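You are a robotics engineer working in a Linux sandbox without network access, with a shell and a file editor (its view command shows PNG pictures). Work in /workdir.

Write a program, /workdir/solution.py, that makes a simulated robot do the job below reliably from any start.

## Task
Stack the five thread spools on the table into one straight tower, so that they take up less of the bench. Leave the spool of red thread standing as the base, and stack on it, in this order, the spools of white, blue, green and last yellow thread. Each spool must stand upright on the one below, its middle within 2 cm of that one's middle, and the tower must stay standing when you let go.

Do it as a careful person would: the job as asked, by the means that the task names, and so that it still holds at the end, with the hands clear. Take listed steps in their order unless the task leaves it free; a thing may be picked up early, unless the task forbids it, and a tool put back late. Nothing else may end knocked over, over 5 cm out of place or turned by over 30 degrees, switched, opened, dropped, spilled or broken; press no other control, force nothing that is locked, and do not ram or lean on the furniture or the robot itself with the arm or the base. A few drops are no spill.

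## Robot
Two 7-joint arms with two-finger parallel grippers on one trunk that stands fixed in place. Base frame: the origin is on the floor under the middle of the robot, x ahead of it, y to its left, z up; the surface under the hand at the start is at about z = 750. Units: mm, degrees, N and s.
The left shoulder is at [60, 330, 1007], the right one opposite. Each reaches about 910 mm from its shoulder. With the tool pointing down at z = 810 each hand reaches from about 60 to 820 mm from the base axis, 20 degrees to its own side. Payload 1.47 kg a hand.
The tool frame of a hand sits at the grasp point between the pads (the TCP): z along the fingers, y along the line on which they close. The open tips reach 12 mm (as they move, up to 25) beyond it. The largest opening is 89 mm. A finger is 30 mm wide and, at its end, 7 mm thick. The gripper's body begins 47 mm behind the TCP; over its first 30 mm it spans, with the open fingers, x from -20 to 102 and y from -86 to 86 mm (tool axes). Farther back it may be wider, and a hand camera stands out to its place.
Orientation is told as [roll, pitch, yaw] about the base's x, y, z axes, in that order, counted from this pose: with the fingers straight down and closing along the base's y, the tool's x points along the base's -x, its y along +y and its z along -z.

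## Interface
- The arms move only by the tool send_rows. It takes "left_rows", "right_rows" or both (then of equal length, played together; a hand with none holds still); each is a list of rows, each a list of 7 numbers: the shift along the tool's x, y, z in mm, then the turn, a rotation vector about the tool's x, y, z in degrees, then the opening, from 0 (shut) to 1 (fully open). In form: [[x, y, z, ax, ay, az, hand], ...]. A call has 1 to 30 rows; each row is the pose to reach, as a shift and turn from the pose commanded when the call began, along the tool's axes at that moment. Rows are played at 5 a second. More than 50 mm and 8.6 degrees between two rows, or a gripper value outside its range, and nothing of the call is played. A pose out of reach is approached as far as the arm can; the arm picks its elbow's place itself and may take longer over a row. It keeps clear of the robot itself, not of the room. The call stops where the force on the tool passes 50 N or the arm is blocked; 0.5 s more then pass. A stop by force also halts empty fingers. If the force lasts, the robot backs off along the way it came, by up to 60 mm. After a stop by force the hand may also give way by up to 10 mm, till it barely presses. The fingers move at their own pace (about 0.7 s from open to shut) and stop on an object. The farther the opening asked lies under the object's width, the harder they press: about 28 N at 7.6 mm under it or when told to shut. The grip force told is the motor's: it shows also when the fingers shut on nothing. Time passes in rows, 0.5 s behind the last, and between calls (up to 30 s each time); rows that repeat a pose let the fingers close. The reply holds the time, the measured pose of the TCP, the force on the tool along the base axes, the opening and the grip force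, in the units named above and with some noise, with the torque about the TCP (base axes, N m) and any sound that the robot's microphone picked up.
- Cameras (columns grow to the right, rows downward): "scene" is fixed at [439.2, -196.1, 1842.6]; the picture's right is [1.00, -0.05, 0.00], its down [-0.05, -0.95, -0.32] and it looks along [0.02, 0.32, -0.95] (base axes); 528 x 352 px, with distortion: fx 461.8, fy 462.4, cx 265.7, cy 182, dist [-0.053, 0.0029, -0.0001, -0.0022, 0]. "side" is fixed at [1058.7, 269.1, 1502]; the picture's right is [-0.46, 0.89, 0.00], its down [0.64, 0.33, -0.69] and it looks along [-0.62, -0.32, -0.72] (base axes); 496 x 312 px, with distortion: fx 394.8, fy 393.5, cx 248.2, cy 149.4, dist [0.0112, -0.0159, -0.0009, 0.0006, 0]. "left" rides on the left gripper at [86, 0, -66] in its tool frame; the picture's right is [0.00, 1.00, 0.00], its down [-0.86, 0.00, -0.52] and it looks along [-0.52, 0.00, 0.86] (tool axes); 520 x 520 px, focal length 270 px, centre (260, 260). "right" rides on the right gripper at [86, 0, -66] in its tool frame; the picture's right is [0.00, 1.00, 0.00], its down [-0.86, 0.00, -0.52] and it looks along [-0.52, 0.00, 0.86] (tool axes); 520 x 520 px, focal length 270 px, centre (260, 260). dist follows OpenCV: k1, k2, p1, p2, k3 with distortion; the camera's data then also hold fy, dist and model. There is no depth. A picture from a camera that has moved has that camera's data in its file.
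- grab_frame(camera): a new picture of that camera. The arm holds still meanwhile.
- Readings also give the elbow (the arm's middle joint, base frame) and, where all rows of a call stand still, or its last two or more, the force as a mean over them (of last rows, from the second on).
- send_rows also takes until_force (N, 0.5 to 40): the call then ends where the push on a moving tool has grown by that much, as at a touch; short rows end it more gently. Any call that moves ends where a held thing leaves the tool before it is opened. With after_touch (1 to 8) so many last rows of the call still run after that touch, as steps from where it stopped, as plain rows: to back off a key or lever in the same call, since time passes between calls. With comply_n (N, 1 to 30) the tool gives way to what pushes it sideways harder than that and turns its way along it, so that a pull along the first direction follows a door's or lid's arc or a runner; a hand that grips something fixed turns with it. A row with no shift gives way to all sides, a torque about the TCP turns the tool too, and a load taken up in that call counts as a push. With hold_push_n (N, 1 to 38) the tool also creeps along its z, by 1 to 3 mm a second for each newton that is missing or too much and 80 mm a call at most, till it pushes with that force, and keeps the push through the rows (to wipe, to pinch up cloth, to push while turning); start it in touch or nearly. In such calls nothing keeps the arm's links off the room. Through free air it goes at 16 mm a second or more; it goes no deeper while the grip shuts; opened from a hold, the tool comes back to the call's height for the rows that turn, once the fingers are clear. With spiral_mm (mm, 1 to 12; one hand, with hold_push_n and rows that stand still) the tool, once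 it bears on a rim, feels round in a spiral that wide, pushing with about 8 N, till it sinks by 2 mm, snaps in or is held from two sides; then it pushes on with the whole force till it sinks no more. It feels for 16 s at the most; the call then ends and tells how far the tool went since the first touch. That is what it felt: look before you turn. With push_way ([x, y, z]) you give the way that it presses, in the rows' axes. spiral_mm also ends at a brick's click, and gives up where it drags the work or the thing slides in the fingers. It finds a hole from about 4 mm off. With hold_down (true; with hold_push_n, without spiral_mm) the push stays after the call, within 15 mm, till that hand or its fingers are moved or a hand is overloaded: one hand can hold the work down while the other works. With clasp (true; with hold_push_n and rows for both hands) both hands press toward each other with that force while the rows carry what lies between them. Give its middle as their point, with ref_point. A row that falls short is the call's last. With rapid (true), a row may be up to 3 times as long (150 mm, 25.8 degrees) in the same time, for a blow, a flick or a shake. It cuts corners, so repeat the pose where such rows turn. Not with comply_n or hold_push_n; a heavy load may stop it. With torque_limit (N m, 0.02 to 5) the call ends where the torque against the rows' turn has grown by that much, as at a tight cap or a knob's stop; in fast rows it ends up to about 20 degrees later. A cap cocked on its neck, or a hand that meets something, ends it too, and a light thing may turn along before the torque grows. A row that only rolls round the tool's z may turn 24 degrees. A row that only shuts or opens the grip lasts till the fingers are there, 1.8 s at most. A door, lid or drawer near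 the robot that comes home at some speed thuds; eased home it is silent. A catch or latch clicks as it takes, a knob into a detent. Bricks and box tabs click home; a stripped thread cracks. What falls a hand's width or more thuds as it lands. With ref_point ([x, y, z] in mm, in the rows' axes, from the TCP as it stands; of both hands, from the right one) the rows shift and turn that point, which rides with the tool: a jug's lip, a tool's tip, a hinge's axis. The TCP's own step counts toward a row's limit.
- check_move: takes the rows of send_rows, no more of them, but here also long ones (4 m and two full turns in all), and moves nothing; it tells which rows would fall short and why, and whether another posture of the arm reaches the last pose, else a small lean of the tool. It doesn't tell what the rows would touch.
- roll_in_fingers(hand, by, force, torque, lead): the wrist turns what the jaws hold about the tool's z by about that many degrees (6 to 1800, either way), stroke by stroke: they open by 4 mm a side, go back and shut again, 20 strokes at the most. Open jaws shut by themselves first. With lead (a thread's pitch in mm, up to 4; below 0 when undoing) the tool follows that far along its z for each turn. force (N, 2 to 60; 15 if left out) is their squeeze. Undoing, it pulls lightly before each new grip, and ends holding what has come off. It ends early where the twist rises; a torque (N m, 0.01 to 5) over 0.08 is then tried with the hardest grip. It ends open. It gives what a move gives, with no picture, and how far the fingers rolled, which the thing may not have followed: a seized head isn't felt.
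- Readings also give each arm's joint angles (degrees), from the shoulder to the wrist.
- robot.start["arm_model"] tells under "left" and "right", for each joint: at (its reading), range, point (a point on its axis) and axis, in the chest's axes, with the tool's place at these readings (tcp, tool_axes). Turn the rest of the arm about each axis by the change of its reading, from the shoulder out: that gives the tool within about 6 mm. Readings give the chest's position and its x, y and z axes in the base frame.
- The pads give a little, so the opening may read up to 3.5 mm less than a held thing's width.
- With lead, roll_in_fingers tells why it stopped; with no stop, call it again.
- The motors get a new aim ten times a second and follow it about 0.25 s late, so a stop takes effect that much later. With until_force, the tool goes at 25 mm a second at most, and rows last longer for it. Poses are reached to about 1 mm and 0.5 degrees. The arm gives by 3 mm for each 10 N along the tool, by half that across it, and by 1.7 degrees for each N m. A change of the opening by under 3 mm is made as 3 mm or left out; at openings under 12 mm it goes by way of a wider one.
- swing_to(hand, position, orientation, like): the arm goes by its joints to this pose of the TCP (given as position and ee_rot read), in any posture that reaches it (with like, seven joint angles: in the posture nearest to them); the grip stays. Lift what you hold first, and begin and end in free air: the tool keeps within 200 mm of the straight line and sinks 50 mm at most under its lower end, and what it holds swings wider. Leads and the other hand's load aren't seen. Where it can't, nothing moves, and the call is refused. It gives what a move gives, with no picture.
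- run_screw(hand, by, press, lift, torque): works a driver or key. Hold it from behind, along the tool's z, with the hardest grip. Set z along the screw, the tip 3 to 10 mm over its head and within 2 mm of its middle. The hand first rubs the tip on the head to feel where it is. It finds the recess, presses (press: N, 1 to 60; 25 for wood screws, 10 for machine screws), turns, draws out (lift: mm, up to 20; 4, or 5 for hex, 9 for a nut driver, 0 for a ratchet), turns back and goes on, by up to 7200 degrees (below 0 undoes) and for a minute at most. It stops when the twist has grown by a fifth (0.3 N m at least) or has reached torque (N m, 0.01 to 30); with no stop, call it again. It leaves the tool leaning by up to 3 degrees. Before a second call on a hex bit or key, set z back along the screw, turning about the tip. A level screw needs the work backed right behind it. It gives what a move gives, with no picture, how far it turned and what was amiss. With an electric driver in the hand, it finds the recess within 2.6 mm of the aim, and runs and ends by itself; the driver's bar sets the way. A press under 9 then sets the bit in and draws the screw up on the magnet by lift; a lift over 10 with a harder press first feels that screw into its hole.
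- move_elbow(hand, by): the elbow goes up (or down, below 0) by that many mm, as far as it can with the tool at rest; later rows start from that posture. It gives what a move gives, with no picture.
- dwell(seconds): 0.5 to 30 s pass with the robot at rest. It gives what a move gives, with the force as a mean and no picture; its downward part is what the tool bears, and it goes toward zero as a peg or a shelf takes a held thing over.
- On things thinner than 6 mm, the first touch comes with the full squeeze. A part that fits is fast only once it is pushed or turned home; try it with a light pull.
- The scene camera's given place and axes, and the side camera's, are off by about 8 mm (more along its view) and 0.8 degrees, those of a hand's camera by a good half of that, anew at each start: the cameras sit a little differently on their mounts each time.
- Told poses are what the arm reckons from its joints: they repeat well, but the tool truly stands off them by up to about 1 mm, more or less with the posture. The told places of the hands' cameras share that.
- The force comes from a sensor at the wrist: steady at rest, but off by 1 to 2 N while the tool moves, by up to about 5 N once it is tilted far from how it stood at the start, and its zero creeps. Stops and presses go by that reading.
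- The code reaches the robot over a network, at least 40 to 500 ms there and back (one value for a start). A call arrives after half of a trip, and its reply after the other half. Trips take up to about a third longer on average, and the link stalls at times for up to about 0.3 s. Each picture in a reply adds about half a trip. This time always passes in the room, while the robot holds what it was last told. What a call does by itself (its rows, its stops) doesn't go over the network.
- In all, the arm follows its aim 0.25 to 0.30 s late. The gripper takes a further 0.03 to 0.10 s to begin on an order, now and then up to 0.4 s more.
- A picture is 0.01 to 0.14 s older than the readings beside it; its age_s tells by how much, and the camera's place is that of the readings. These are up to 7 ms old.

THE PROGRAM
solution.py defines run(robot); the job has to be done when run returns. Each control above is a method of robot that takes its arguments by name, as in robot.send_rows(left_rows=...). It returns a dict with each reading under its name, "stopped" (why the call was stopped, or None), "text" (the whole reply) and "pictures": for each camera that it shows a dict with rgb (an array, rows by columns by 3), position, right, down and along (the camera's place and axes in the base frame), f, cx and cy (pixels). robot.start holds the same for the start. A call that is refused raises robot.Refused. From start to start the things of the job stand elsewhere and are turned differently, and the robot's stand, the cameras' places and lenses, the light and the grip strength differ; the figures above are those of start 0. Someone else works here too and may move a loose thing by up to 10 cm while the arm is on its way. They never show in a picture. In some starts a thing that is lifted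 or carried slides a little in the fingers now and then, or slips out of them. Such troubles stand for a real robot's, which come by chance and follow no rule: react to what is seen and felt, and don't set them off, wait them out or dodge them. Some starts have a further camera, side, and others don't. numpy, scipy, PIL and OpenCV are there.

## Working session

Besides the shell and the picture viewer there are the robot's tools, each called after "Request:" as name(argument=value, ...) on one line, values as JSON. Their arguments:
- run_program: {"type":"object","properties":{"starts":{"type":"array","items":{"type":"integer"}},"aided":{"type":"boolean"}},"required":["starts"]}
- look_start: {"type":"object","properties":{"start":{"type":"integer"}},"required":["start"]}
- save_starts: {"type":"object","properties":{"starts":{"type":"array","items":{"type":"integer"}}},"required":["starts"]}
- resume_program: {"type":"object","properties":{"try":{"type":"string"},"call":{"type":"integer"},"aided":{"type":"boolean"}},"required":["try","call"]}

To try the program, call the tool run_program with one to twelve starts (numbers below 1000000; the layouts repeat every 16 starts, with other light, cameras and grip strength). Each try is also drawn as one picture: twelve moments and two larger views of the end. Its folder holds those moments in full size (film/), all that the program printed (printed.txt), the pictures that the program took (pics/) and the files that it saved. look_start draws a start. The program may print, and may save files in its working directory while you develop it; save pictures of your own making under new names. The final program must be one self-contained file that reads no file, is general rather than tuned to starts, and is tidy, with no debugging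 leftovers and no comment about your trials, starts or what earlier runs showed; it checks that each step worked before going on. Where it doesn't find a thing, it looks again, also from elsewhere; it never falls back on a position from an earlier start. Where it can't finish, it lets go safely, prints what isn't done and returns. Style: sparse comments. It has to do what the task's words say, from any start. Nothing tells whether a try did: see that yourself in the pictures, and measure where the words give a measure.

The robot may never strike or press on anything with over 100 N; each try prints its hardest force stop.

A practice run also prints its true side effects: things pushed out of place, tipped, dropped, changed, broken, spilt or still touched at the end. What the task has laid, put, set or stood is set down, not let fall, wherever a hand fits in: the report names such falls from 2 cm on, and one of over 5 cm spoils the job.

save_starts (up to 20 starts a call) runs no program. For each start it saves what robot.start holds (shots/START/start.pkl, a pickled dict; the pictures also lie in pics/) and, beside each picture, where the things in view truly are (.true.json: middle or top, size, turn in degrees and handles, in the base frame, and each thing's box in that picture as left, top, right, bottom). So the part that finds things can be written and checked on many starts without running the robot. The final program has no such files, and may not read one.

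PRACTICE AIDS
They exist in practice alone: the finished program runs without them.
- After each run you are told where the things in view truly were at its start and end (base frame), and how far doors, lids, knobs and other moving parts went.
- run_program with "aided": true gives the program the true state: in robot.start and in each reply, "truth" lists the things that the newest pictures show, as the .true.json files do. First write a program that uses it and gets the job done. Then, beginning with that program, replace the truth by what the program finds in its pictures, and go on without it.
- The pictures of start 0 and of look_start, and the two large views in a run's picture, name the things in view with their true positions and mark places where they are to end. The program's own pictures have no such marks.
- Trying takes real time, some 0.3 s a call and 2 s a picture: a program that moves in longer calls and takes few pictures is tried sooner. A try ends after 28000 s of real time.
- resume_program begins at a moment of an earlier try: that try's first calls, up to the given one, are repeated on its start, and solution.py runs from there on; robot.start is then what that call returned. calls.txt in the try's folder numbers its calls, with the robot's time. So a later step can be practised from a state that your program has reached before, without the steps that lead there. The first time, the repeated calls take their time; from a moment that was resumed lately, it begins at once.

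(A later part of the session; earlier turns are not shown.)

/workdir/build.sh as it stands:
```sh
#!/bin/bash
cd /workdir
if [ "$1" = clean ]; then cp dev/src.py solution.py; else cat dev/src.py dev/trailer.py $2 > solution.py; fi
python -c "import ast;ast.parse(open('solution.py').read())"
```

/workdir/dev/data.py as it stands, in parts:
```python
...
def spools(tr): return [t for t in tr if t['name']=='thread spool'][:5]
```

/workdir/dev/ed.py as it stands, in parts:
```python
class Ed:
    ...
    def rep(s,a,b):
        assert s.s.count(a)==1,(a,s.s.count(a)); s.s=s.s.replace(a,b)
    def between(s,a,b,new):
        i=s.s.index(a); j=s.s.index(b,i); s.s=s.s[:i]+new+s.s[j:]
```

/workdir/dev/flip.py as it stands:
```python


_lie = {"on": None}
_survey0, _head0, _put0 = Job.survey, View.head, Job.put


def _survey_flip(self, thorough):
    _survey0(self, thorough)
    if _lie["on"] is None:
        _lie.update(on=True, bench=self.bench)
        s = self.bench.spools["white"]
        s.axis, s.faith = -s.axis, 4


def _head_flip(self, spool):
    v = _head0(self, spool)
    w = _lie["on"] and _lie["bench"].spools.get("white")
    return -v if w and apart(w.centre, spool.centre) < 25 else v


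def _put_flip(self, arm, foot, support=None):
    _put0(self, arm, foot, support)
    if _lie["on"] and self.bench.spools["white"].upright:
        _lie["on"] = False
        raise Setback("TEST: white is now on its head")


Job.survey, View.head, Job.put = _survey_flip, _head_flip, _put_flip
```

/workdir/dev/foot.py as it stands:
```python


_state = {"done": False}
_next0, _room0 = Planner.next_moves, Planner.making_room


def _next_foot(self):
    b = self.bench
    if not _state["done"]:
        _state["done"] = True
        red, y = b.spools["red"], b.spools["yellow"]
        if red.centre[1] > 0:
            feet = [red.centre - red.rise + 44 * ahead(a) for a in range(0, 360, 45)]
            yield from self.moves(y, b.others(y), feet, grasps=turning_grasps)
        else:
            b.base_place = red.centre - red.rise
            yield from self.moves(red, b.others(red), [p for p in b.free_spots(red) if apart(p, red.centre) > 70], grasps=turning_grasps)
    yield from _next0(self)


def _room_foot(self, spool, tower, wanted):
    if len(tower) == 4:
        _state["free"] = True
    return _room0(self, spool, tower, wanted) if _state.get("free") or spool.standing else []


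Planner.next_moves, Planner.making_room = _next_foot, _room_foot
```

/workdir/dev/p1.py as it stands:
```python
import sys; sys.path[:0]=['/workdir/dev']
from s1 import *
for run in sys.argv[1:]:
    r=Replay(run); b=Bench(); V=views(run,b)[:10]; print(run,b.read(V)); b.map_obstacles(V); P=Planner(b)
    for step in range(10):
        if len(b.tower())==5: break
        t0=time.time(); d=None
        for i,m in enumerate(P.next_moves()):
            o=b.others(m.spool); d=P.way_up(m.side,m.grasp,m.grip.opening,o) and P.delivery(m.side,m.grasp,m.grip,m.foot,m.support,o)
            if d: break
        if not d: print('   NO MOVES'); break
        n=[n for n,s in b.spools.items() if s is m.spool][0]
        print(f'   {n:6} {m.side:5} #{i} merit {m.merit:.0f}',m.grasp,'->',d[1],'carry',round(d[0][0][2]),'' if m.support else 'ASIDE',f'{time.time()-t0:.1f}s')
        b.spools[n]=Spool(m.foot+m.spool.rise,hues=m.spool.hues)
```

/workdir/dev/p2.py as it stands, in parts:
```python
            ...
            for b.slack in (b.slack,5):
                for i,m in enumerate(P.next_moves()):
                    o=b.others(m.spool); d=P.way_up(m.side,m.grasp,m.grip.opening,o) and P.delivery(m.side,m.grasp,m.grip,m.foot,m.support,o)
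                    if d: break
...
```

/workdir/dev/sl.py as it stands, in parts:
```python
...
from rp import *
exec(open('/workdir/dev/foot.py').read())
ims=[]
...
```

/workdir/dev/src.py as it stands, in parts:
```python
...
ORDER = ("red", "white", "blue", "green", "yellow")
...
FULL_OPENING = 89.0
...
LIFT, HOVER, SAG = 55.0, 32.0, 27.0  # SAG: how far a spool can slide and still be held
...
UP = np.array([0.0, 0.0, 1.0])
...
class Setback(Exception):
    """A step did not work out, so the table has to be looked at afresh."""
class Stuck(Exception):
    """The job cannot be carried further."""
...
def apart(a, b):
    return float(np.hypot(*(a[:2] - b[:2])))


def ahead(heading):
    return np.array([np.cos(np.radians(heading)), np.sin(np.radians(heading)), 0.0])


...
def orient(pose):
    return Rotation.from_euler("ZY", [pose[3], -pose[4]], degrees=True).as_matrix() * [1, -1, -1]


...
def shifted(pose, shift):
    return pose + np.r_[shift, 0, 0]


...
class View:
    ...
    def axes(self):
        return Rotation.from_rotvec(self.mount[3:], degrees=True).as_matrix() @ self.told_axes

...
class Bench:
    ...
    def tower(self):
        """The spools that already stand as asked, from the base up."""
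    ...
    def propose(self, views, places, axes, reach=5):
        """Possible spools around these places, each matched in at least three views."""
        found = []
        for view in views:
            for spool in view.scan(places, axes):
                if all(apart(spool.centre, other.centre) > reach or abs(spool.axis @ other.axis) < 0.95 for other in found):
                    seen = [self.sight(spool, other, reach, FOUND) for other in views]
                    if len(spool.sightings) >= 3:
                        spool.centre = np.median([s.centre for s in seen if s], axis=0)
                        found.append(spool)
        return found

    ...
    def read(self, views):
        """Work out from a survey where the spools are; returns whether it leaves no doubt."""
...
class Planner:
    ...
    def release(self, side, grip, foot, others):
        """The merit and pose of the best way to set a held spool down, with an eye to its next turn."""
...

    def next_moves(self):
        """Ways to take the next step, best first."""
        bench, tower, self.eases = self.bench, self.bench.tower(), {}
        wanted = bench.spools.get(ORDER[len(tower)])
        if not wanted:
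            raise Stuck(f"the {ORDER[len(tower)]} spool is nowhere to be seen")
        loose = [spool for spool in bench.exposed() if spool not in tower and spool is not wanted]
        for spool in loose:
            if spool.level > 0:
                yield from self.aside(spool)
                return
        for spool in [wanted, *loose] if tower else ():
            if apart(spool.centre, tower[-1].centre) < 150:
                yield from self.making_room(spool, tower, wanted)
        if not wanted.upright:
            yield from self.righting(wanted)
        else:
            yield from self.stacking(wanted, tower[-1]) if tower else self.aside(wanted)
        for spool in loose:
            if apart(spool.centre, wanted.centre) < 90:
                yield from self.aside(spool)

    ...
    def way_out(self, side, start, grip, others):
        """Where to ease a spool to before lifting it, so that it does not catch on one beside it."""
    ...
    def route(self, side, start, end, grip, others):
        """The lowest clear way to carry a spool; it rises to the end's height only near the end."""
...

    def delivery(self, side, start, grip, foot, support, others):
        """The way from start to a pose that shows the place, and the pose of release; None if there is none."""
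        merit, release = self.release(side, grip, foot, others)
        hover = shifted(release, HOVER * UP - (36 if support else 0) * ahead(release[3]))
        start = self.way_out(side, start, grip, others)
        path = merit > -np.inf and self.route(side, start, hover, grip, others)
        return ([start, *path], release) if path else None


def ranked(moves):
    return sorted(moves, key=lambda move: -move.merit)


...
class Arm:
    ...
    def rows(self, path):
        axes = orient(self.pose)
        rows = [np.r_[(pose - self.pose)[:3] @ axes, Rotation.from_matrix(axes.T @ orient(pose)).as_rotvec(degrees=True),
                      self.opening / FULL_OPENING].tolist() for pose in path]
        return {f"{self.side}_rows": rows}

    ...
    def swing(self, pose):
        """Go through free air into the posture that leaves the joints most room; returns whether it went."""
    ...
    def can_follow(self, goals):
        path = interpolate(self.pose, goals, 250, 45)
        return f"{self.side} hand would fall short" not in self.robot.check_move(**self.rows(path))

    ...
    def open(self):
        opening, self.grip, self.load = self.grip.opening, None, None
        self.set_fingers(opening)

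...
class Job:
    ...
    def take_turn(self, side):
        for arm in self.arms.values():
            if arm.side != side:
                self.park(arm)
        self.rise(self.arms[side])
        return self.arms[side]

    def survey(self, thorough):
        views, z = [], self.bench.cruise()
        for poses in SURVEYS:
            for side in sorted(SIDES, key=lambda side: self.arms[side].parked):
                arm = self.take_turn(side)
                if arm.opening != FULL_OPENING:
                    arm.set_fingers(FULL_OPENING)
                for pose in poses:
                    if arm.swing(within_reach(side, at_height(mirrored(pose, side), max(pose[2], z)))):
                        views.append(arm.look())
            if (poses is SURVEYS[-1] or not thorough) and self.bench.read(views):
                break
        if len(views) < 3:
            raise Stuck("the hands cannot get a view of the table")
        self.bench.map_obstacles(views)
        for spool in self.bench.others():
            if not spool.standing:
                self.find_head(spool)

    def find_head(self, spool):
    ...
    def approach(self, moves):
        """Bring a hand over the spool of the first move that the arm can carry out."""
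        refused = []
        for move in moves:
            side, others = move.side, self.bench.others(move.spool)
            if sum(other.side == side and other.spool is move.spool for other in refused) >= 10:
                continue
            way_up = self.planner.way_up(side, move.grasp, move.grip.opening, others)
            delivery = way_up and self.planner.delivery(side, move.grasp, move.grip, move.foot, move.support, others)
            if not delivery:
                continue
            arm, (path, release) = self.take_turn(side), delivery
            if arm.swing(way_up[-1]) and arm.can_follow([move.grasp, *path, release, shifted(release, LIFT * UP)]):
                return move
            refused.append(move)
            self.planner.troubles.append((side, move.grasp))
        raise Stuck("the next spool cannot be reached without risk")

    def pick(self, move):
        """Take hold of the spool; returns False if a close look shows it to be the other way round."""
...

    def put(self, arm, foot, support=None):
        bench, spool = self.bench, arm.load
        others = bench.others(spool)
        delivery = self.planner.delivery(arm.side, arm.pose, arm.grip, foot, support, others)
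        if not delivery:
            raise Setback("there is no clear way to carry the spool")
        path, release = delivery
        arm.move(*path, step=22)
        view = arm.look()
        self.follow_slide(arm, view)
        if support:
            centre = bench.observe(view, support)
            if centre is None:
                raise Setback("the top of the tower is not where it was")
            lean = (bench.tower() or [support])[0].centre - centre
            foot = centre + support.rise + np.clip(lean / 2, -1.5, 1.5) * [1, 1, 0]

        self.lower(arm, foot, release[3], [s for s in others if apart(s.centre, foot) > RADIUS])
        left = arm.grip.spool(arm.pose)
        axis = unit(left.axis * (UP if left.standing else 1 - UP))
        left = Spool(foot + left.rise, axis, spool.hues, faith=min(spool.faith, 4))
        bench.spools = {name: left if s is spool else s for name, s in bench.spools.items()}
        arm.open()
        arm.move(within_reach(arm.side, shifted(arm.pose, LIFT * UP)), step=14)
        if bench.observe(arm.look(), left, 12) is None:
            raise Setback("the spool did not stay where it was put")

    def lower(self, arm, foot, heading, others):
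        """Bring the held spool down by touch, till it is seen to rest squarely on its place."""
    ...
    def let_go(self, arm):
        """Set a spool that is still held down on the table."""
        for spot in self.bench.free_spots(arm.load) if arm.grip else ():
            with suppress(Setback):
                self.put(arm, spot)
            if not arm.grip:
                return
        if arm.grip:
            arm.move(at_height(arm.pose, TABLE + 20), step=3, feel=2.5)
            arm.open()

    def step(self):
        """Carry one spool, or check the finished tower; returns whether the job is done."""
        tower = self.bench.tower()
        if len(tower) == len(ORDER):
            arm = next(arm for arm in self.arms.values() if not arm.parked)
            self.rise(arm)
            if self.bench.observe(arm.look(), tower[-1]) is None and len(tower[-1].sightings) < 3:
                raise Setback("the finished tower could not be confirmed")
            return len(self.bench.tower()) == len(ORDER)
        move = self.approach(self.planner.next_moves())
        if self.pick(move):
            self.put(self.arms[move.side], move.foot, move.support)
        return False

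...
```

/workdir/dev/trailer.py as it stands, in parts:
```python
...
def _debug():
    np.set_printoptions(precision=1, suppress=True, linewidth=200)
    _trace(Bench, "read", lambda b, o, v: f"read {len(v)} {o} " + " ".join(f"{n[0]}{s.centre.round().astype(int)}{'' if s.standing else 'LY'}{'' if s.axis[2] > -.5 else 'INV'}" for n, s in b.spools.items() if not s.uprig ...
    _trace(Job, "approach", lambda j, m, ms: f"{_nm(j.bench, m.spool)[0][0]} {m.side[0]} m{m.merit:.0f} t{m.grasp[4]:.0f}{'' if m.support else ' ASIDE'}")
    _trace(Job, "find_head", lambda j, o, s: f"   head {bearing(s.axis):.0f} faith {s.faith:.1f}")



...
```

```bash
cd /workdir; python - <<'E'
import sys; sys.path.insert(0,'dev')
from ed import Ed
with Ed() as e:
    e.between('    def delivery(self','def ranked(','''    def delivery(self, side, start, grip, release, support, others):
        """The way from start to a pose that shows the place of release; None if there is none."""
        hover = shifted(release, HOVER * UP - (36 if support else 0) * ahead(release[3]))
        start = self.way_out(side, start, grip, others)
        path = self.route(side, start, hover, grip, others)
        return path and [start, *path]


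''')
    e.rep('''        """Bring a hand over the spool of the first move that the arm can carry out."""
        refused = []
''','''        """Bring a hand over the spool of the first move that can be made; returns it and its last heading."""
        planner, refused = self.planner, []
''')
    e.between('''            way_up = self.planner.way_up(side, move.grasp''','''        raise Stuck("the next spool cannot''','''            merit, release = planner.release(side, move.grip, move.foot, others)
            way_up = merit > -np.inf and planner.way_up(side, move.grasp, move.grip.opening, others)
            path = way_up and planner.delivery(side, move.grasp, move.grip, release, move.support, others)
            if not path:
                continue
            arm = self.take_turn(side)
            if arm.swing(way_up[-1]) and arm.can_follow([move.grasp, *path, release, shifted(release, LIFT * UP)]):
                return move, release[3]
            refused.append(move)
            planner.troubles.append((side, move.grasp))
''')
    e.between('''    def put(self, arm, foot, support=None):''','''        arm.move(*path, step=22)''','''    def put(self, arm, foot, heading, support=None):
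        bench, spool = self.bench, arm.load
        others = bench.others(spool)
        path = self.planner.delivery(arm.side, arm.pose, arm.grip, arm.grip.pose(foot, heading), support, others)
        if not path:
            raise Setback("there is no clear way to carry the spool")
''')
    e.rep("self.lower(arm, foot, release[3], [","self.lower(arm, foot, heading, [")
    e.rep('''            with suppress(Setback):
                self.put(arm, spot)
''','''            merit, release = self.planner.release(arm.side, arm.grip, spot, self.bench.others(arm.load))
            if merit > -np.inf:
                with suppress(Setback):
                    self.put(arm, spot, release[3])
''')
    e.rep('''        move = self.approach(self.planner.next_moves())
        if self.pick(move):
            self.put(self.arms[move.side], move.foot, move.support)
''','''        wanted = self.bench.spools.get(ORDER[len(tower)])
        if not wanted:
            raise Stuck(f"the {ORDER[len(tower)]} spool is nowhere to be seen")
        if not wanted.standing:
            self.find_head(wanted)
        move, heading = self.approach(self.planner.next_moves(wanted))
        if self.pick(move):
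            self.put(self.arms[move.side], move.foot, heading, move.support)
''')
    e.rep('''        for spool in self.bench.others():
            if not spool.standing:
                self.find_head(spool)
''','')
    e.rep('''    def next_moves(self):
        """Ways to take the next step, best first."""''','''    def next_moves(self, wanted):
        """Ways to take the next step toward getting the wanted spool onto the tower, best first."""''')
    e.rep('''        wanted = bench.spools.get(ORDER[len(tower)])
        if not wanted:
            raise Stuck(f"the {ORDER[len(tower)]} spool is nowhere to be seen")
        loose''','''        loose''')
    e.rep('''                if all(apart(spool.centre, other.centre) > reach or abs(spool.axis @ other.axis) < 0.95 for other in found):
''','''                if all(apart(spool.centre, s.centre) > reach or abs(spool.axis @ s.axis) < 0.95 for s in found):
''')
    e.between('''        axes = orient(self.pose)
        rows = [''','''        return {f"{self.side}_rows": rows}''','''        axes, rows = orient(self.pose), []
        for pose in path:
            turn = Rotation.from_matrix(axes.T @ orient(pose)).as_rotvec(degrees=True)
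            rows.append(np.r_[(pose - self.pose)[:3] @ axes, turn, self.opening / FULL_OPENING].tolist())
''')
for f in ('dev/drop.py','dev/flip.py'):
    s=open(f).read().replace('arm, foot, support=None','arm, foot, heading, support=None').replace('(self, arm, foot, support)','(self, arm, foot, heading, support)'); open(f,'w').write(s)
s=open('dev/foot.py').read().replace('_next_foot(self)','_next_foot(self, wanted)').replace('_next0(self)','_next0(self, wanted)'); open('dev/foot.py','w').write(s)
s=open('dev/trailer.py').read().replace('lambda j, m, ms: f"','lambda j, o, ms: (m := o[0]) and f"'); open('dev/trailer.py','w').write(s)
for f in ('dev/p1.py','dev/p2.py'):
    s=open(f).read().replace('P.next_moves()','P.next_moves(b.spools[ORDER[len(b.tower())]])').replace('d=P.way_up(m.side,m.grasp,m.grip.opening,o) and P.delivery(m.side,m.grasp,m.grip,m.foot,m.support,o)','me,rel=P.release(m.side,m.grip,m.foot,o); d=me>-np.inf and P.way_up(m.side,m.grasp,m.grip.opening,o) and P.delivery(m.side,m.grasp,m.grip,rel,m.support,o); d=d and (d,rel)'); open(f,'w').write(s)
E
awk 'length>120{print FILENAME":"NR": "length}' dev/src.py; OMP_NUM_THREADS=1 python dev/p1.py 015_start206; sed -n '/    def find_head/,/    def approach/p;/    def step/,$p' dev/src.py
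```

```text
015_start206 True
   white  left  #0 merit 22 [ 644.5 -165.8  784.   -40.3   30. ] -> [805.1   3.8 827.  -23.6  30. ] carry 784  1.4s
   blue   left  #0 merit 22 [751.5  74.3 784.  -20.3  30. ] -> [805.1   3.8 870.  -23.6  30. ] carry 784  1.2s
   green  left  #0 merit 22 [591.8 181.9 784.  -15.6  30. ] -> [805.1   3.8 913.  -23.6  30. ] carry 784  1.3s
   yellow left  #0 merit 20 [ 742.  -142.3  784.   -34.7   40. ] -> [805.1   3.8 956.  -23.6  40. ] carry 784  1.0s
    def find_head(self, spool):
        for side, pose in self.planner.viewpoints(spool):
            if spool.faith > 2:
                return
            way_up = self.planner.way_up(side, pose, 44, self.bench.others())
            if way_up and self.take_turn(side).swing(way_up[-1]):
                arm = self.arms[side]
                arm.set_fingers(44)
                arm.move(*way_up[::-1], pose)
                self.bench.observe(arm.look(), spool)

    def approach(self, moves):
    def step(self):
        """Carry one spool, or check the finished tower; returns whether the job is done."""
        tower = self.bench.tower()
        if len(tower) == len(ORDER):
            arm = next(arm for arm in self.arms.values() if not arm.parked)
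            self.rise(arm)
            if self.bench.observe(arm.look(), tower[-1]) is None and len(tower[-1].sightings) < 3:
                raise Setback("the finished tower could not be confirmed")
            return len(self.bench.tower()) == len(ORDER)
        wanted = self.bench.spools.get(ORDER[len(tower)])
        if not wanted:
            raise Stuck(f"the {ORDER[len(tower)]} spool is nowhere to be seen")
        if not wanted.standing:
            self.find_head(wanted)
        move, heading = self.approach(self.planner.next_moves(wanted))
        if self.pick(move):
            self.put(self.arms[move.side], move.foot, heading, move.support)
        return False

    def stack(self):
        known = thorough = False
        for _ in range(30):
            try:
                for arm in self.arms.values():
                    self.let_go(arm)
                if not known:
                    self.survey(thorough)
                    known = True
                if self.step():
                    return
                thorough = False
            except Setback as setback:
                print(f"Looking again: {setback}.")
                self.planner.troubles += [(arm.side, arm.pose) for arm in self.arms.values()]
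                known = False
            except Stuck as doubt:
                if not thorough:
                    print(f"Looking more closely: {doubt}.")
                    known, thorough = False, True
                elif not self.bench.slack:
                    self.bench.slack = 5
                else:
                    raise
        raise Stuck("too many steps went wrong")

    def finish(self):
        for arm in self.arms.values():
            for action in (self.let_go, self.park):
                try:
                    action(arm)
                except (Setback, arm.robot.Refused) as trouble:
                    print(f"While clearing the {arm.side} hand: {trouble}.")


def run(robot):
    job = Job(robot)
    try:
        job.stack()
        print("The tower stands: " + ", ".join(ORDER) + ".")
    except (Stuck, Setback, robot.Refused) as reason:
        print(f"Not done, because {reason}. Not stacked: " + ", ".join(ORDER[len(job.bench.tower()):]) + ".")
    finally:
        job.finish()
```

```bash
cd /workdir; python - <<'E'
import ast,re,collections
s=open('dev/src.py').read(); t=ast.parse(s)
words=collections.Counter(re.findall(r'[A-Za-z_]\w*',s))
names=set()
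for n in ast.walk(t):
    if isinstance(n,(ast.FunctionDef,ast.ClassDef)): names.add(n.name)
    elif isinstance(n,ast.Name) and isinstance(n.ctx,ast.Store): names.add(n.id)
    elif isinstance(n,ast.Attribute) and isinstance(n.ctx,ast.Store): names.add(n.attr)
    elif isinstance(n,ast.alias): names.add(n.asname or n.name)
print('once only:',[n for n in names if words[n]<2])
for f in ast.walk(t):
    if isinstance(f,ast.FunctionDef):
        st={n.id for n in ast.walk(f) if isinstance(n,ast.Name) and isinstance(n.ctx,ast.Store)}|{a.arg for a in f.args.args}
        ld={n.id for n in ast.walk(f) if isinstance(n,ast.Name) and isinstance(n.ctx,ast.Load)}
        if st-ld-{'_'}: print(f.name,st-ld-{'_'})
print(len(s.splitlines()))
E
./build.sh clean; grep -n -i -E "truth|pickle|open\(\"|debug|start [0-9]" solution.py
```

```text
once only: []
sight {'self'}
gone {'self'}
follow_slide {'self'}
1141
```

Request:
run_program(starts=[212,213,214,215,316,317,318,319,320,321,322,323])

```text
start 212: the program ran to its end; ended at 332 s after 171 calls; force stops 0; side effects: none; picture: runs/016_start212/film.png
truly, at the start (base frame, mm): thread spool middle [880.0, -84.0, 771.0], turned -89.0 degrees; thread spool middle [808.0, 226.0, 771.0], turned 75.0 degrees; thread spool middle [670.0, -23.0, 771.0], turned -179.0 degrees; thread spool middle [796.0, 172.0, 771.0], turned -144.0 degrees; thread spool middle [712.0, -133.0, 771.0], turned 139.0 degrees
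truly, at the end (base frame, mm): thread spool middle [808.0, 227.0, 814.0], turned -21.0 degrees; thread spool middle [808.0, 226.0, 771.0], turned 75.0 degrees; thread spool middle [809.0, 227.0, 857.0], turned -136.0 degrees; thread spool middle [809.0, 228.0, 900.0], turned -168.0 degrees; thread spool middle [809.0, 228.0, 943.0], turned -179.0 degrees
truly, parts that move: spares box lid turns from 0 (shut) to 150 (open) degrees: -0 at the start, -0 to -0 on the way, -0 at the end; zip bag flap turns from 0 (shut) to 120 (open) degrees: -0 at the start, -0 to -0 on the way, -0 at the end; valve nut turns from 0 (shut) to 720 (open) degrees: 0 at the start, 0 to 0 on the way, 0 at the end; zip bag flap turns from 0 (shut) to 120 (open) degrees: -0 at the start, -0 to -0 on the way, -0 at the end; zip bag flap turns from 0 (shut) to 120 (open) degrees: -0 at the start, -0 to -0 on the way, -0 at the end; tester button slides from 0 (shut) to 2 (open) mm: -0 at the start, -0 to -0 on the way, -0 at the end; reader switch slides from 0 (shut) to 12 (open) mm: 0 at the start, 0 to 0 on the way, 0 at the end; parcel box lid turns from 0 (shut) to 150 (open) degrees: -0 at the start, -0 to -0 on the way, -0 at the end
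Looking again: the spool is not the one expected under the hand.
The tower stands: red, white, blue, green, yellow.

start 213: the program ran to its end; ended at 268 s after 135 calls; force stops 0; side effects: none; picture: runs/016_start213/film.png
truly, at the start (base frame, mm): thread spool middle [817.0, 89.0, 771.0], turned 16.0 degrees; thread spool middle [560.0, 213.0, 771.0], turned -132.0 degrees; thread spool middle [727.0, -38.0, 771.0], turned -120.0 degrees; thread spool middle [657.0, 75.0, 771.0], turned -159.0 degrees; thread spool middle [805.0, -112.0, 771.0], turned -109.0 degrees
truly, at the end (base frame, mm): thread spool middle [562.0, 213.0, 814.0], turned 21.0 degrees; thread spool middle [560.0, 213.0, 771.0], turned -132.0 degrees; thread spool middle [561.0, 214.0, 857.0], turned -96.0 degrees; thread spool middle [561.0, 214.0, 900.0], turned -149.0 degrees; thread spool middle [561.0, 214.0, 943.0], turned -78.0 degrees
truly, parts that move: spares box lid turns from 0 (shut) to 150 (open) degrees: -0 at the start, -0 to -0 on the way, -0 at the end; zip bag flap turns from 0 (shut) to 120 (open) degrees: -0 at the start, -0 to -0 on the way, -0 at the end; zip bag flap turns from 0 (shut) to 120 (open) degrees: -0 at the start, -0 to -0 on the way, -0 at the end; valve nut turns from 0 (shut) to 720 (open) degrees: 0 at the start, 0 to 0 on the way, 0 at the end; tester button slides from 0 (shut) to 2 (open) mm: -0 at the start, -0 to -0 on the way, -0 at the end; zip bag flap turns from 0 (shut) to 120 (open) degrees: -0 at the start, -0 to -0 on the way, -0 at the end; parcel box lid turns from 0 (shut) to 150 (open) degrees: -0 at the start, -0 to -0 on the way, -0 at the end
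Looking again: the spool is not the one expected under the hand.
The tower stands: red, white, blue, green, yellow.

start 214: the program ran to its end; ended at 436 s after 237 calls; force stops 0; side effects: none; picture: runs/016_start214/film.png
truly, at the start (base frame, mm): thread spool middle [719.0, -235.0, 771.0], turned -100.0 degrees; thread spool middle [692.0, 215.0, 771.0], turned -64.0 degrees; thread spool middle [706.0, 311.0, 771.0], turned -40.0 degrees; thread spool middle [576.0, 76.0, 771.0], turned -176.0 degrees; thread spool middle [801.0, 22.0, 771.0], turned 154.0 degrees; spares box lid middle [870.0, 326.0, 898.0], turned to -0.0 degrees (shut 0.0, open 150.0)
truly, at the end (base frame, mm): thread spool middle [694.0, 215.0, 814.0], turned -113.0 degrees; thread spool middle [692.0, 215.0, 771.0], turned -64.0 degrees; thread spool middle [695.0, 216.0, 857.0], turned -34.0 degrees; thread spool middle [694.0, 217.0, 900.0], turned -161.0 degrees; thread spool middle [694.0, 217.0, 943.0], turned 166.0 degrees
truly, parts that move: spares box lid turns from 0 (shut) to 150 (open) degrees: -0 at the start, -0 to -0 on the way, -0 at the end; zip bag flap turns from 0 (shut) to 120 (open) degrees: -0 at the start, -0 to -0 on the way, -0 at the end; valve nut turns from 0 (shut) to 720 (open) degrees: 0 at the start, 0 to 0 on the way, 0 at the end; zip bag flap turns from 0 (shut) to 120 (open) degrees: -0 at the start, -0 to -0 on the way, -0 at the end; zip bag flap turns from 0 (shut) to 120 (open) degrees: -0 at the start, -0 to -0 on the way, -0 at the end; tester button slides from 0 (shut) to 2 (open) mm: -0 at the start, -0 to -0 on the way, -0 at the end; parcel box lid turns from 0 (shut) to 150 (open) degrees: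 -0 at the start, -0 to -0 on the way, -0 at the end; reader switch slides from 0 (shut) to 12 (open) mm: 0 at the start, 0 to 0 on the way, 0 at the end
Looking again: the spool slipped out of the fingers.
Looking again: the spool slipped out of the fingers.
The tower stands: red, white, blue, green, yellow.

start 215: the program ran to its end; ended at 235 s after 120 calls; force stops 0; side effects: none; picture: runs/016_start215/film.png
truly, at the start (base frame, mm): thread spool middle [727.0, -264.0, 771.0], turned 33.0 degrees; thread spool middle [460.0, -158.0, 771.0], turned -100.0 degrees; thread spool middle [654.0, 219.0, 771.0], turned -145.0 degrees; thread spool middle [486.0, -110.0, 771.0], turned -137.0 degrees; thread spool middle [573.0, -22.0, 771.0], turned -106.0 degrees; bare sensor board middle [722.0, -397.0, 753.0], turned -95.0 degrees; tester button middle [750.0, -443.0, 774.0], slid to -0.0 (shut 0.0, open 2.0); new coin cell middle [711.0, -502.0, 753.0], turned -50.0 degrees; cell tester middle [800.0, -435.0, 764.0], turned -90.0 degrees; spares box lid middle [820.0, 326.0, 898.0], turned to -0.0 degrees (shut 0.0, open 150.0); reader switch middle [759.0, -530.0, 777.0], slid to 0.0 (shut 0.0, open 12.0)
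truly, at the end (base frame, mm): thread spool middle [460.0, -158.0, 814.0], turned 66.0 degrees; thread spool middle [460.0, -158.0, 771.0], turned -100.0 degrees; thread spool middle [461.0, -158.0, 857.0], turned 175.0 degrees; thread spool middle [461.0, -158.0, 900.0], turned 173.0 degrees; thread spool middle [462.0, -158.0, 943.0], turned -121.0 degrees
truly, parts that move: tester button slides from 0 (shut) to 2 (open) mm: -0 at the start, -0 to -0 on the way, -0 at the end; spares box lid turns from 0 (shut) to 150 (open) degrees: -0 at the start, -0 to -0 on the way, -0 at the end; reader switch slides from 0 (shut) to 12 (open) mm: 0 at the start, 0 to 0 on the way, 0 at the end; zip bag flap turns from 0 (shut) to 120 (open) degrees: -0 at the start, -0 to -0 on the way, -0 at the end; valve nut turns from 0 (shut) to 720 (open) degrees: 0 at the start, 0 to 0 on the way, 0 at the end; zip bag flap turns from 0 (shut) to 120 (open) degrees: -0 at the start, -0 to -0 on the way, -0 at the end; zip bag flap turns from 0 (shut) to 120 (open) degrees: -0 at the start, -0 to -0 on the way, -0 at the end; parcel box lid turns from 0 (shut) to 150 (open) degrees: -0 at the start, -0 to -0 on the way, -0 at the end
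The tower stands: red, white, blue, green, yellow.

start 316: the program ran to its end; ended at 186 s after 101 calls; force stops 0; side effects: none; picture: runs/016_start316/film.png
truly, at the start (base frame, mm): thread spool middle [653.0, -171.0, 771.0], turned -172.0 degrees; thread spool middle [686.0, 195.0, 771.0], turned -71.0 degrees; thread spool middle [683.0, 256.0, 771.0], turned 90.0 degrees; thread spool middle [738.0, 130.0, 771.0], turned 23.0 degrees; thread spool middle [570.0, -38.0, 771.0], turned -151.0 degrees; spares box lid middle [870.0, 276.0, 898.0], turned to -0.0 degrees (shut 0.0, open 150.0)
truly, at the end (base frame, mm): thread spool middle [688.0, 195.0, 814.0], turned -159.0 degrees; thread spool middle [686.0, 195.0, 771.0], turned -71.0 degrees; thread spool middle [689.0, 196.0, 857.0], turned 114.0 degrees; thread spool middle [688.0, 196.0, 900.0], turned 27.0 degrees; thread spool middle [688.0, 196.0, 943.0], turned -127.0 degrees
truly, parts that move: spares box lid turns from 0 (shut) to 150 (open) degrees: -0 at the start, -0 to -0 on the way, -0 at the end; valve nut turns from 0 (shut) to 720 (open) degrees: 0 at the start, 0 to 0 on the way, 0 at the end; zip bag flap turns from 0 (shut) to 120 (open) degrees: -0 at the start, -0 to -0 on the way, -0 at the end; zip bag flap turns from 0 (shut) to 120 (open) degrees: -0 at the start, -0 to -0 on the way, -0 at the end; zip bag flap turns from 0 (shut) to 120 (open) degrees: -0 at the start, -0 to -0 on the way, -0 at the end; tester button slides from 0 (shut) to 2 (open) mm: -0 at the start, -0 to -0 on the way, -0 at the end
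The tower stands: red, white, blue, green, yellow.

start 317: the program ran to its end; ended at 221 s after 101 calls; force stops 0; side effects: none; picture: runs/016_start317/film.png
truly, at the start (base frame, mm): thread spool middle [649.0, 43.0, 771.0], turned 45.0 degrees; thread spool middle [815.0, -161.0, 771.0], turned -60.0 degrees; thread spool middle [765.0, 20.0, 771.0], turned 103.0 degrees; thread spool middle [625.0, 317.0, 771.0], turned -61.0 degrees; thread spool middle [770.0, -227.0, 771.0], turned 114.0 degrees; spares box lid middle [870.0, 326.0, 898.0], turned to -0.0 degrees (shut 0.0, open 150.0); spares box middle [872.0, 334.0, 825.0], turned -21.0 degrees; nail brush middle [740.0, 580.0, 767.0], turned -115.0 degrees
truly, at the end (base frame, mm): thread spool middle [815.0, -160.0, 814.0], turned 25.0 degrees; thread spool middle [815.0, -161.0, 771.0], turned -60.0 degrees; thread spool middle [815.0, -159.0, 857.0], turned 90.0 degrees; thread spool middle [815.0, -158.0, 900.0], turned -96.0 degrees; thread spool middle [814.0, -158.0, 943.0], turned 118.0 degrees
truly, parts that move: spares box lid turns from 0 (shut) to 150 (open) degrees: -0 at the start, -0 to -0 on the way, -0 at the end; zip bag flap turns from 0 (shut) to 120 (open) degrees: -0 at the start, -0 to -0 on the way, -0 at the end; valve nut turns from 0 (shut) to 720 (open) degrees: 0 at the start, 0 to 0 on the way, 0 at the end; zip bag flap turns from 0 (shut) to 120 (open) degrees: -0 at the start, -0 to -0 on the way, -0 at the end; zip bag flap turns from 0 (shut) to 120 (open) degrees: -0 at the start, -0 to -0 on the way, -0 at the end; tester button slides from 0 (shut) to 2 (open) mm: -0 at the start, -0 to -0 on the way, -0 at the end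; parcel box lid turns from 0 (shut) to 150 (open) degrees: -0 at the start, -0 to -0 on the way, -0 at the end
The tower stands: red, white, blue, green, yellow.

start 318: the program ran to its end; ended at 484 s after 206 calls; force stops 0; side effects: none; picture: runs/016_start318/film.png
truly, at the start (base frame, mm): thread spool middle [644.0, -166.0, 771.0], turned -40.0 degrees; thread spool middle [806.0, 3.0, 771.0], turned 175.0 degrees; thread spool middle [752.0, 74.0, 771.0], turned 168.0 degrees; thread spool middle [592.0, 182.0, 771.0], turned -63.0 degrees; thread spool middle [742.0, -143.0, 771.0], turned -118.0 degrees
truly, at the end (base frame, mm): thread spool middle [806.0, 2.0, 814.0], turned -24.0 degrees; thread spool middle [806.0, 3.0, 771.0], turned 175.0 degrees; thread spool middle [806.0, 1.0, 857.0], turned 165.0 degrees; thread spool middle [806.0, 1.0, 900.0], turned -96.0 degrees; thread spool middle [805.0, 2.0, 943.0], turned -105.0 degrees
truly, parts that move: spares box lid turns from 0 (shut) to 150 (open) degrees: -0 at the start, -0 to -0 on the way, -0 at the end; zip bag flap turns from 0 (shut) to 120 (open) degrees: -0 at the start, -0 to -0 on the way, -0 at the end; valve nut turns from 0 (shut) to 720 (open) degrees: 0 at the start, 0 to 0 on the way, 0 at the end; zip bag flap turns from 0 (shut) to 120 (open) degrees: -0 at the start, -0 to -0 on the way, -0 at the end; zip bag flap turns from 0 (shut) to 120 (open) degrees: -0 at the start, -0 to -0 on the way, -0 at the end; tester button slides from 0 (shut) to 2 (open) mm: -0 at the start, -0 to -0 on the way, -0 at the end; parcel box lid turns from 0 (shut) to 150 (open) degrees: -0 at the start, -0 to -0 on the way, -0 at the end
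Looking again: the spool is not the one expected under the hand.
Looking again: the spool slipped out of the fingers.
Looking again: the spool slipped out of the fingers.
The tower stands: red, white, blue, green, yellow.

start 319: the program ran to its end; ended at 187 s after 101 calls; force stops 0; side effects: none; picture: runs/016_start319/film.png
truly, at the start (base frame, mm): thread spool middle [718.0, -185.0, 771.0], turned 95.0 degrees; thread spool middle [796.0, 41.0, 771.0], turned 151.0 degrees; thread spool middle [717.0, -67.0, 771.0], turned -39.0 degrees; thread spool middle [522.0, 103.0, 771.0], turned 159.0 degrees; thread spool middle [572.0, -234.0, 771.0], turned 113.0 degrees; bare sensor board middle [772.0, -397.0, 753.0], turned -95.0 degrees
truly, at the end (base frame, mm): thread spool middle [796.0, 40.0, 814.0], turned 109.0 degrees; thread spool middle [796.0, 41.0, 771.0], turned 151.0 degrees; thread spool middle [795.0, 40.0, 857.0], turned -30.0 degrees; thread spool middle [795.0, 40.0, 900.0], turned 164.0 degrees; thread spool middle [794.0, 39.0, 943.0], turned 139.0 degrees
truly, parts that move: spares box lid turns from 0 (shut) to 150 (open) degrees: -0 at the start, -0 to -0 on the way, -0 at the end; zip bag flap turns from 0 (shut) to 120 (open) degrees: -0 at the start, -0 to -0 on the way, -0 at the end; valve nut turns from 0 (shut) to 720 (open) degrees: 0 at the start, 0 to 0 on the way, 0 at the end; zip bag flap turns from 0 (shut) to 120 (open) degrees: -0 at the start, -0 to -0 on the way, -0 at the end; zip bag flap turns from 0 (shut) to 120 (open) degrees: -0 at the start, -0 to -0 on the way, -0 at the end; tester button slides from 0 (shut) to 2 (open) mm: -0 at the start, -0 to -0 on the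 way, -0 at the end; zip bag flap turns from 0 (shut) to 120 (open) degrees: -0 at the start, -0 to -0 on the way, -0 at the end; parcel box lid turns from 0 (shut) to 150 (open) degrees: -0 at the start, -0 to -0 on the way, -0 at the end
The tower stands: red, white, blue, green, yellow.

start 320: the program ran to its end; ended at 184 s after 101 calls; force stops 0; side effects: none; picture: runs/016_start320/film.png
truly, at the start (base frame, mm): thread spool middle [639.0, -46.0, 771.0], turned -36.0 degrees; thread spool middle [609.0, 79.0, 771.0], turned 7.0 degrees; thread spool middle [476.0, 263.0, 771.0], turned 77.0 degrees; thread spool middle [638.0, 246.0, 771.0], turned -2.0 degrees; thread spool middle [679.0, 89.0, 771.0], turned -174.0 degrees; spares box lid middle [820.0, 376.0, 898.0], turned to -0.0 degrees (shut 0.0, open 150.0); spares box middle [822.0, 384.0, 825.0], turned -21.0 degrees; nail brush middle [690.0, 630.0, 767.0], turned -115.0 degrees; old coin cell middle [714.0, -578.0, 753.0], turned 110.0 degrees; new coin cell middle [711.0, -452.0, 753.0], turned -50.0 degrees
truly, at the end (base frame, mm): thread spool middle [610.0, 79.0, 814.0], turned -27.0 degrees; thread spool middle [609.0, 79.0, 771.0], turned 7.0 degrees; thread spool middle [610.0, 79.0, 857.0], turned 59.0 degrees; thread spool middle [610.0, 79.0, 900.0], turned -18.0 degrees; thread spool middle [610.0, 79.0, 943.0], turned -70.0 degrees
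truly, parts that move: spares box lid turns from 0 (shut) to 150 (open) degrees: -0 at the start, -0 to -0 on the way, -0 at the end; zip bag flap turns from 0 (shut) to 120 (open) degrees: -0 at the start, -0 to -0 on the way, -0 at the end; valve nut turns from 0 (shut) to 720 (open) degrees: 0 at the start, 0 to 0 on the way, 0 at the end; zip bag flap turns from 0 (shut) to 120 (open) degrees: -0 at the start, -0 to -0 on the way, -0 at the end; zip bag flap turns from 0 (shut) to 120 (open) degrees: -0 at the start, -0 to -0 on the way, -0 at the end; tester button slides from 0 (shut) to 2 (open) mm: -0 at the start, -0 to -0 on the way, -0 at the end; reader switch slides from 0 (shut) to 12 (open) mm: 0 at the start, 0 to 0 on the way, 0 at the end; valve nut turns from 0 (shut) to 720 (open) degrees: 0 at the start, 0 to 0 on the way, 0 at the end
The tower stands: red, white, blue, green, yellow.

start 321: the program ran to its end; ended at 472 s after 226 calls; force stops 0; side effects: none; picture: runs/016_start321/film.png
truly, at the start (base frame, mm): thread spool middle [619.0, -19.0, 771.0], turned 164.0 degrees; thread spool middle [580.0, 97.0, 771.0], turned 92.0 degrees; thread spool middle [681.0, -36.0, 771.0], turned -117.0 degrees; thread spool middle [806.0, 49.0, 771.0], turned 86.0 degrees; thread spool middle [752.0, -118.0, 771.0], turned -71.0 degrees; spares box lid middle [870.0, 276.0, 898.0], turned to -0.0 degrees (shut 0.0, open 150.0)
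truly, at the end (base frame, mm): thread spool middle [581.0, 98.0, 814.0], turned 169.0 degrees; thread spool middle [580.0, 97.0, 771.0], turned 92.0 degrees; thread spool middle [581.0, 99.0, 857.0], turned -103.0 degrees; thread spool middle [582.0, 98.0, 900.0], turned -60.0 degrees; thread spool middle [581.0, 98.0, 943.0], turned -49.0 degrees
truly, parts that move: spares box lid turns from 0 (shut) to 150 (open) degrees: -0 at the start, -0 to -0 on the way, -0 at the end; valve nut turns from 0 (shut) to 720 (open) degrees: 0 at the start, 0 to 0 on the way, 0 at the end; zip bag flap turns from 0 (shut) to 120 (open) degrees: -0 at the start, -0 to -0 on the way, -0 at the end; zip bag flap turns from 0 (shut) to 120 (open) degrees: -0 at the start, -0 to -0 on the way, -0 at the end; zip bag flap turns from 0 (shut) to 120 (open) degrees: -0 at the start, -0 to -0 on the way, -0 at the end; tester button slides from 0 (shut) to 2 (open) mm: -0 at the start, -0 to -0 on the way, -0 at the end; zip bag flap turns from 0 (shut) to 120 (open) degrees: -0 at the start, -0 to -0 on the way, -0 at the end
Looking again: the spool slipped out of the fingers.
Looking again: the spool slipped out of the fingers.
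The tower stands: red, white, blue, green, yellow.

start 322: the program ran to its end; ended at 284 s after 152 calls; force stops 0; side effects: none; picture: runs/016_start322/film.png
truly, at the start (base frame, mm): thread spool middle [709.0, 36.0, 771.0], turned 52.0 degrees; thread spool middle [611.0, -122.0, 771.0], turned 50.0 degrees; thread spool middle [680.0, 86.0, 771.0], turned -95.0 degrees; thread spool middle [736.0, 196.0, 771.0], turned -13.0 degrees; thread spool middle [668.0, -140.0, 771.0], turned 85.0 degrees
truly, at the end (base frame, mm): thread spool middle [612.0, -121.0, 814.0], turned 52.0 degrees; thread spool middle [611.0, -122.0, 771.0], turned 50.0 degrees; thread spool middle [613.0, -121.0, 857.0], turned -110.0 degrees; thread spool middle [612.0, -120.0, 900.0], turned -41.0 degrees; thread spool middle [611.0, -119.0, 943.0], turned 120.0 degrees
truly, parts that move: spares box lid turns from 0 (shut) to 150 (open) degrees: -0 at the start, -0 to -0 on the way, -0 at the end; zip bag flap turns from 0 (shut) to 120 (open) degrees: -0 at the start, -0 to -0 on the way, -0 at the end; valve nut turns from 0 (shut) to 720 (open) degrees: 0 at the start, 0 to 0 on the way, 0 at the end; zip bag flap turns from 0 (shut) to 120 (open) degrees: -0 at the start, -0 to -0 on the way, -0 at the end; zip bag flap turns from 0 (shut) to 120 (open) degrees: -0 at the start, -0 to -0 on the way, -0 at the end; tester button slides from 0 (shut) to 2 (open) mm: -0 at the start, -0 to -0 on the way, -0 at the end
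Looking again: the spool is not the one expected under the hand.
The tower stands: red, white, blue, green, yellow.

start 323: the program ran to its end; ended at 192 s after 102 calls; force stops 0; side effects: none; picture: runs/016_start323/film.png
truly, at the start (base frame, mm): thread spool middle [662.0, -170.0, 771.0], turned 152.0 degrees; thread spool middle [745.0, -21.0, 771.0], turned -160.0 degrees; thread spool middle [462.0, 109.0, 771.0], turned -99.0 degrees; thread spool middle [568.0, -55.0, 771.0], turned -104.0 degrees; thread spool middle [627.0, -101.0, 771.0], turned 44.0 degrees; bare sensor board middle [722.0, -397.0, 753.0], turned -95.0 degrees; tester button middle [750.0, -443.0, 774.0], slid to -0.0 (shut 0.0, open 2.0); spares box lid middle [820.0, 326.0, 898.0], turned to -0.0 degrees (shut 0.0, open 150.0); new coin cell middle [711.0, -502.0, 753.0], turned -50.0 degrees; cell tester middle [800.0, -435.0, 764.0], turned -90.0 degrees; spares box middle [822.0, 334.0, 825.0], turned -21.0 degrees; reader switch middle [759.0, -530.0, 777.0], slid to 0.0 (shut 0.0, open 12.0); empty sensor housing middle [840.0, 137.0, 763.0], turned -55.0 degrees; zip bag flap middle [826.0, 94.0, 752.0], turned to -0.0 degrees (shut 0.0, open 120.0); valve nut middle [852.0, 141.0, 764.0], turned to 0.0 degrees (shut 0.0, open 720.0); read button middle [759.0, -588.0, 774.0], slid to -0.0 (shut 0.0, open 2.0)
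truly, at the end (base frame, mm): thread spool middle [745.0, -22.0, 814.0], turned 164.0 degrees; thread spool middle [745.0, -21.0, 771.0], turned -160.0 degrees; thread spool middle [745.0, -22.0, 857.0], turned -98.0 degrees; thread spool middle [745.0, -21.0, 900.0], turned -94.0 degrees; thread spool middle [745.0, -21.0, 943.0], turned 47.0 degrees
truly, parts that move: tester button slides from 0 (shut) to 2 (open) mm: -0 at the start, -0 to -0 on the way, -0 at the end; spares box lid turns from 0 (shut) to 150 (open) degrees: -0 at the start, -0 to -0 on the way, -0 at the end; reader switch slides from 0 (shut) to 12 (open) mm: 0 at the start, 0 to 0 on the way, 0 at the end; zip bag flap turns from 0 (shut) to 120 (open) degrees: -0 at the start, -0 to -0 on the way, -0 at the end; valve nut turns from 0 (shut) to 720 (open) degrees: 0 at the start, 0 to 0 on the way, 0 at the end; read button slides from 0 (shut) to 2 (open) mm: -0 at the start, -0 to -0 on the way, -0 at the end; zip bag flap turns from 0 (shut) to 120 (open) degrees: -0 at the start, -0 to -0 on the way, -0 at the end; zip bag flap turns from 0 (shut) to 120 (open) degrees: -0 at the start, -0 to -0 on the way, -0 at the end
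The tower stands: red, white, blue, green, yellow.
```

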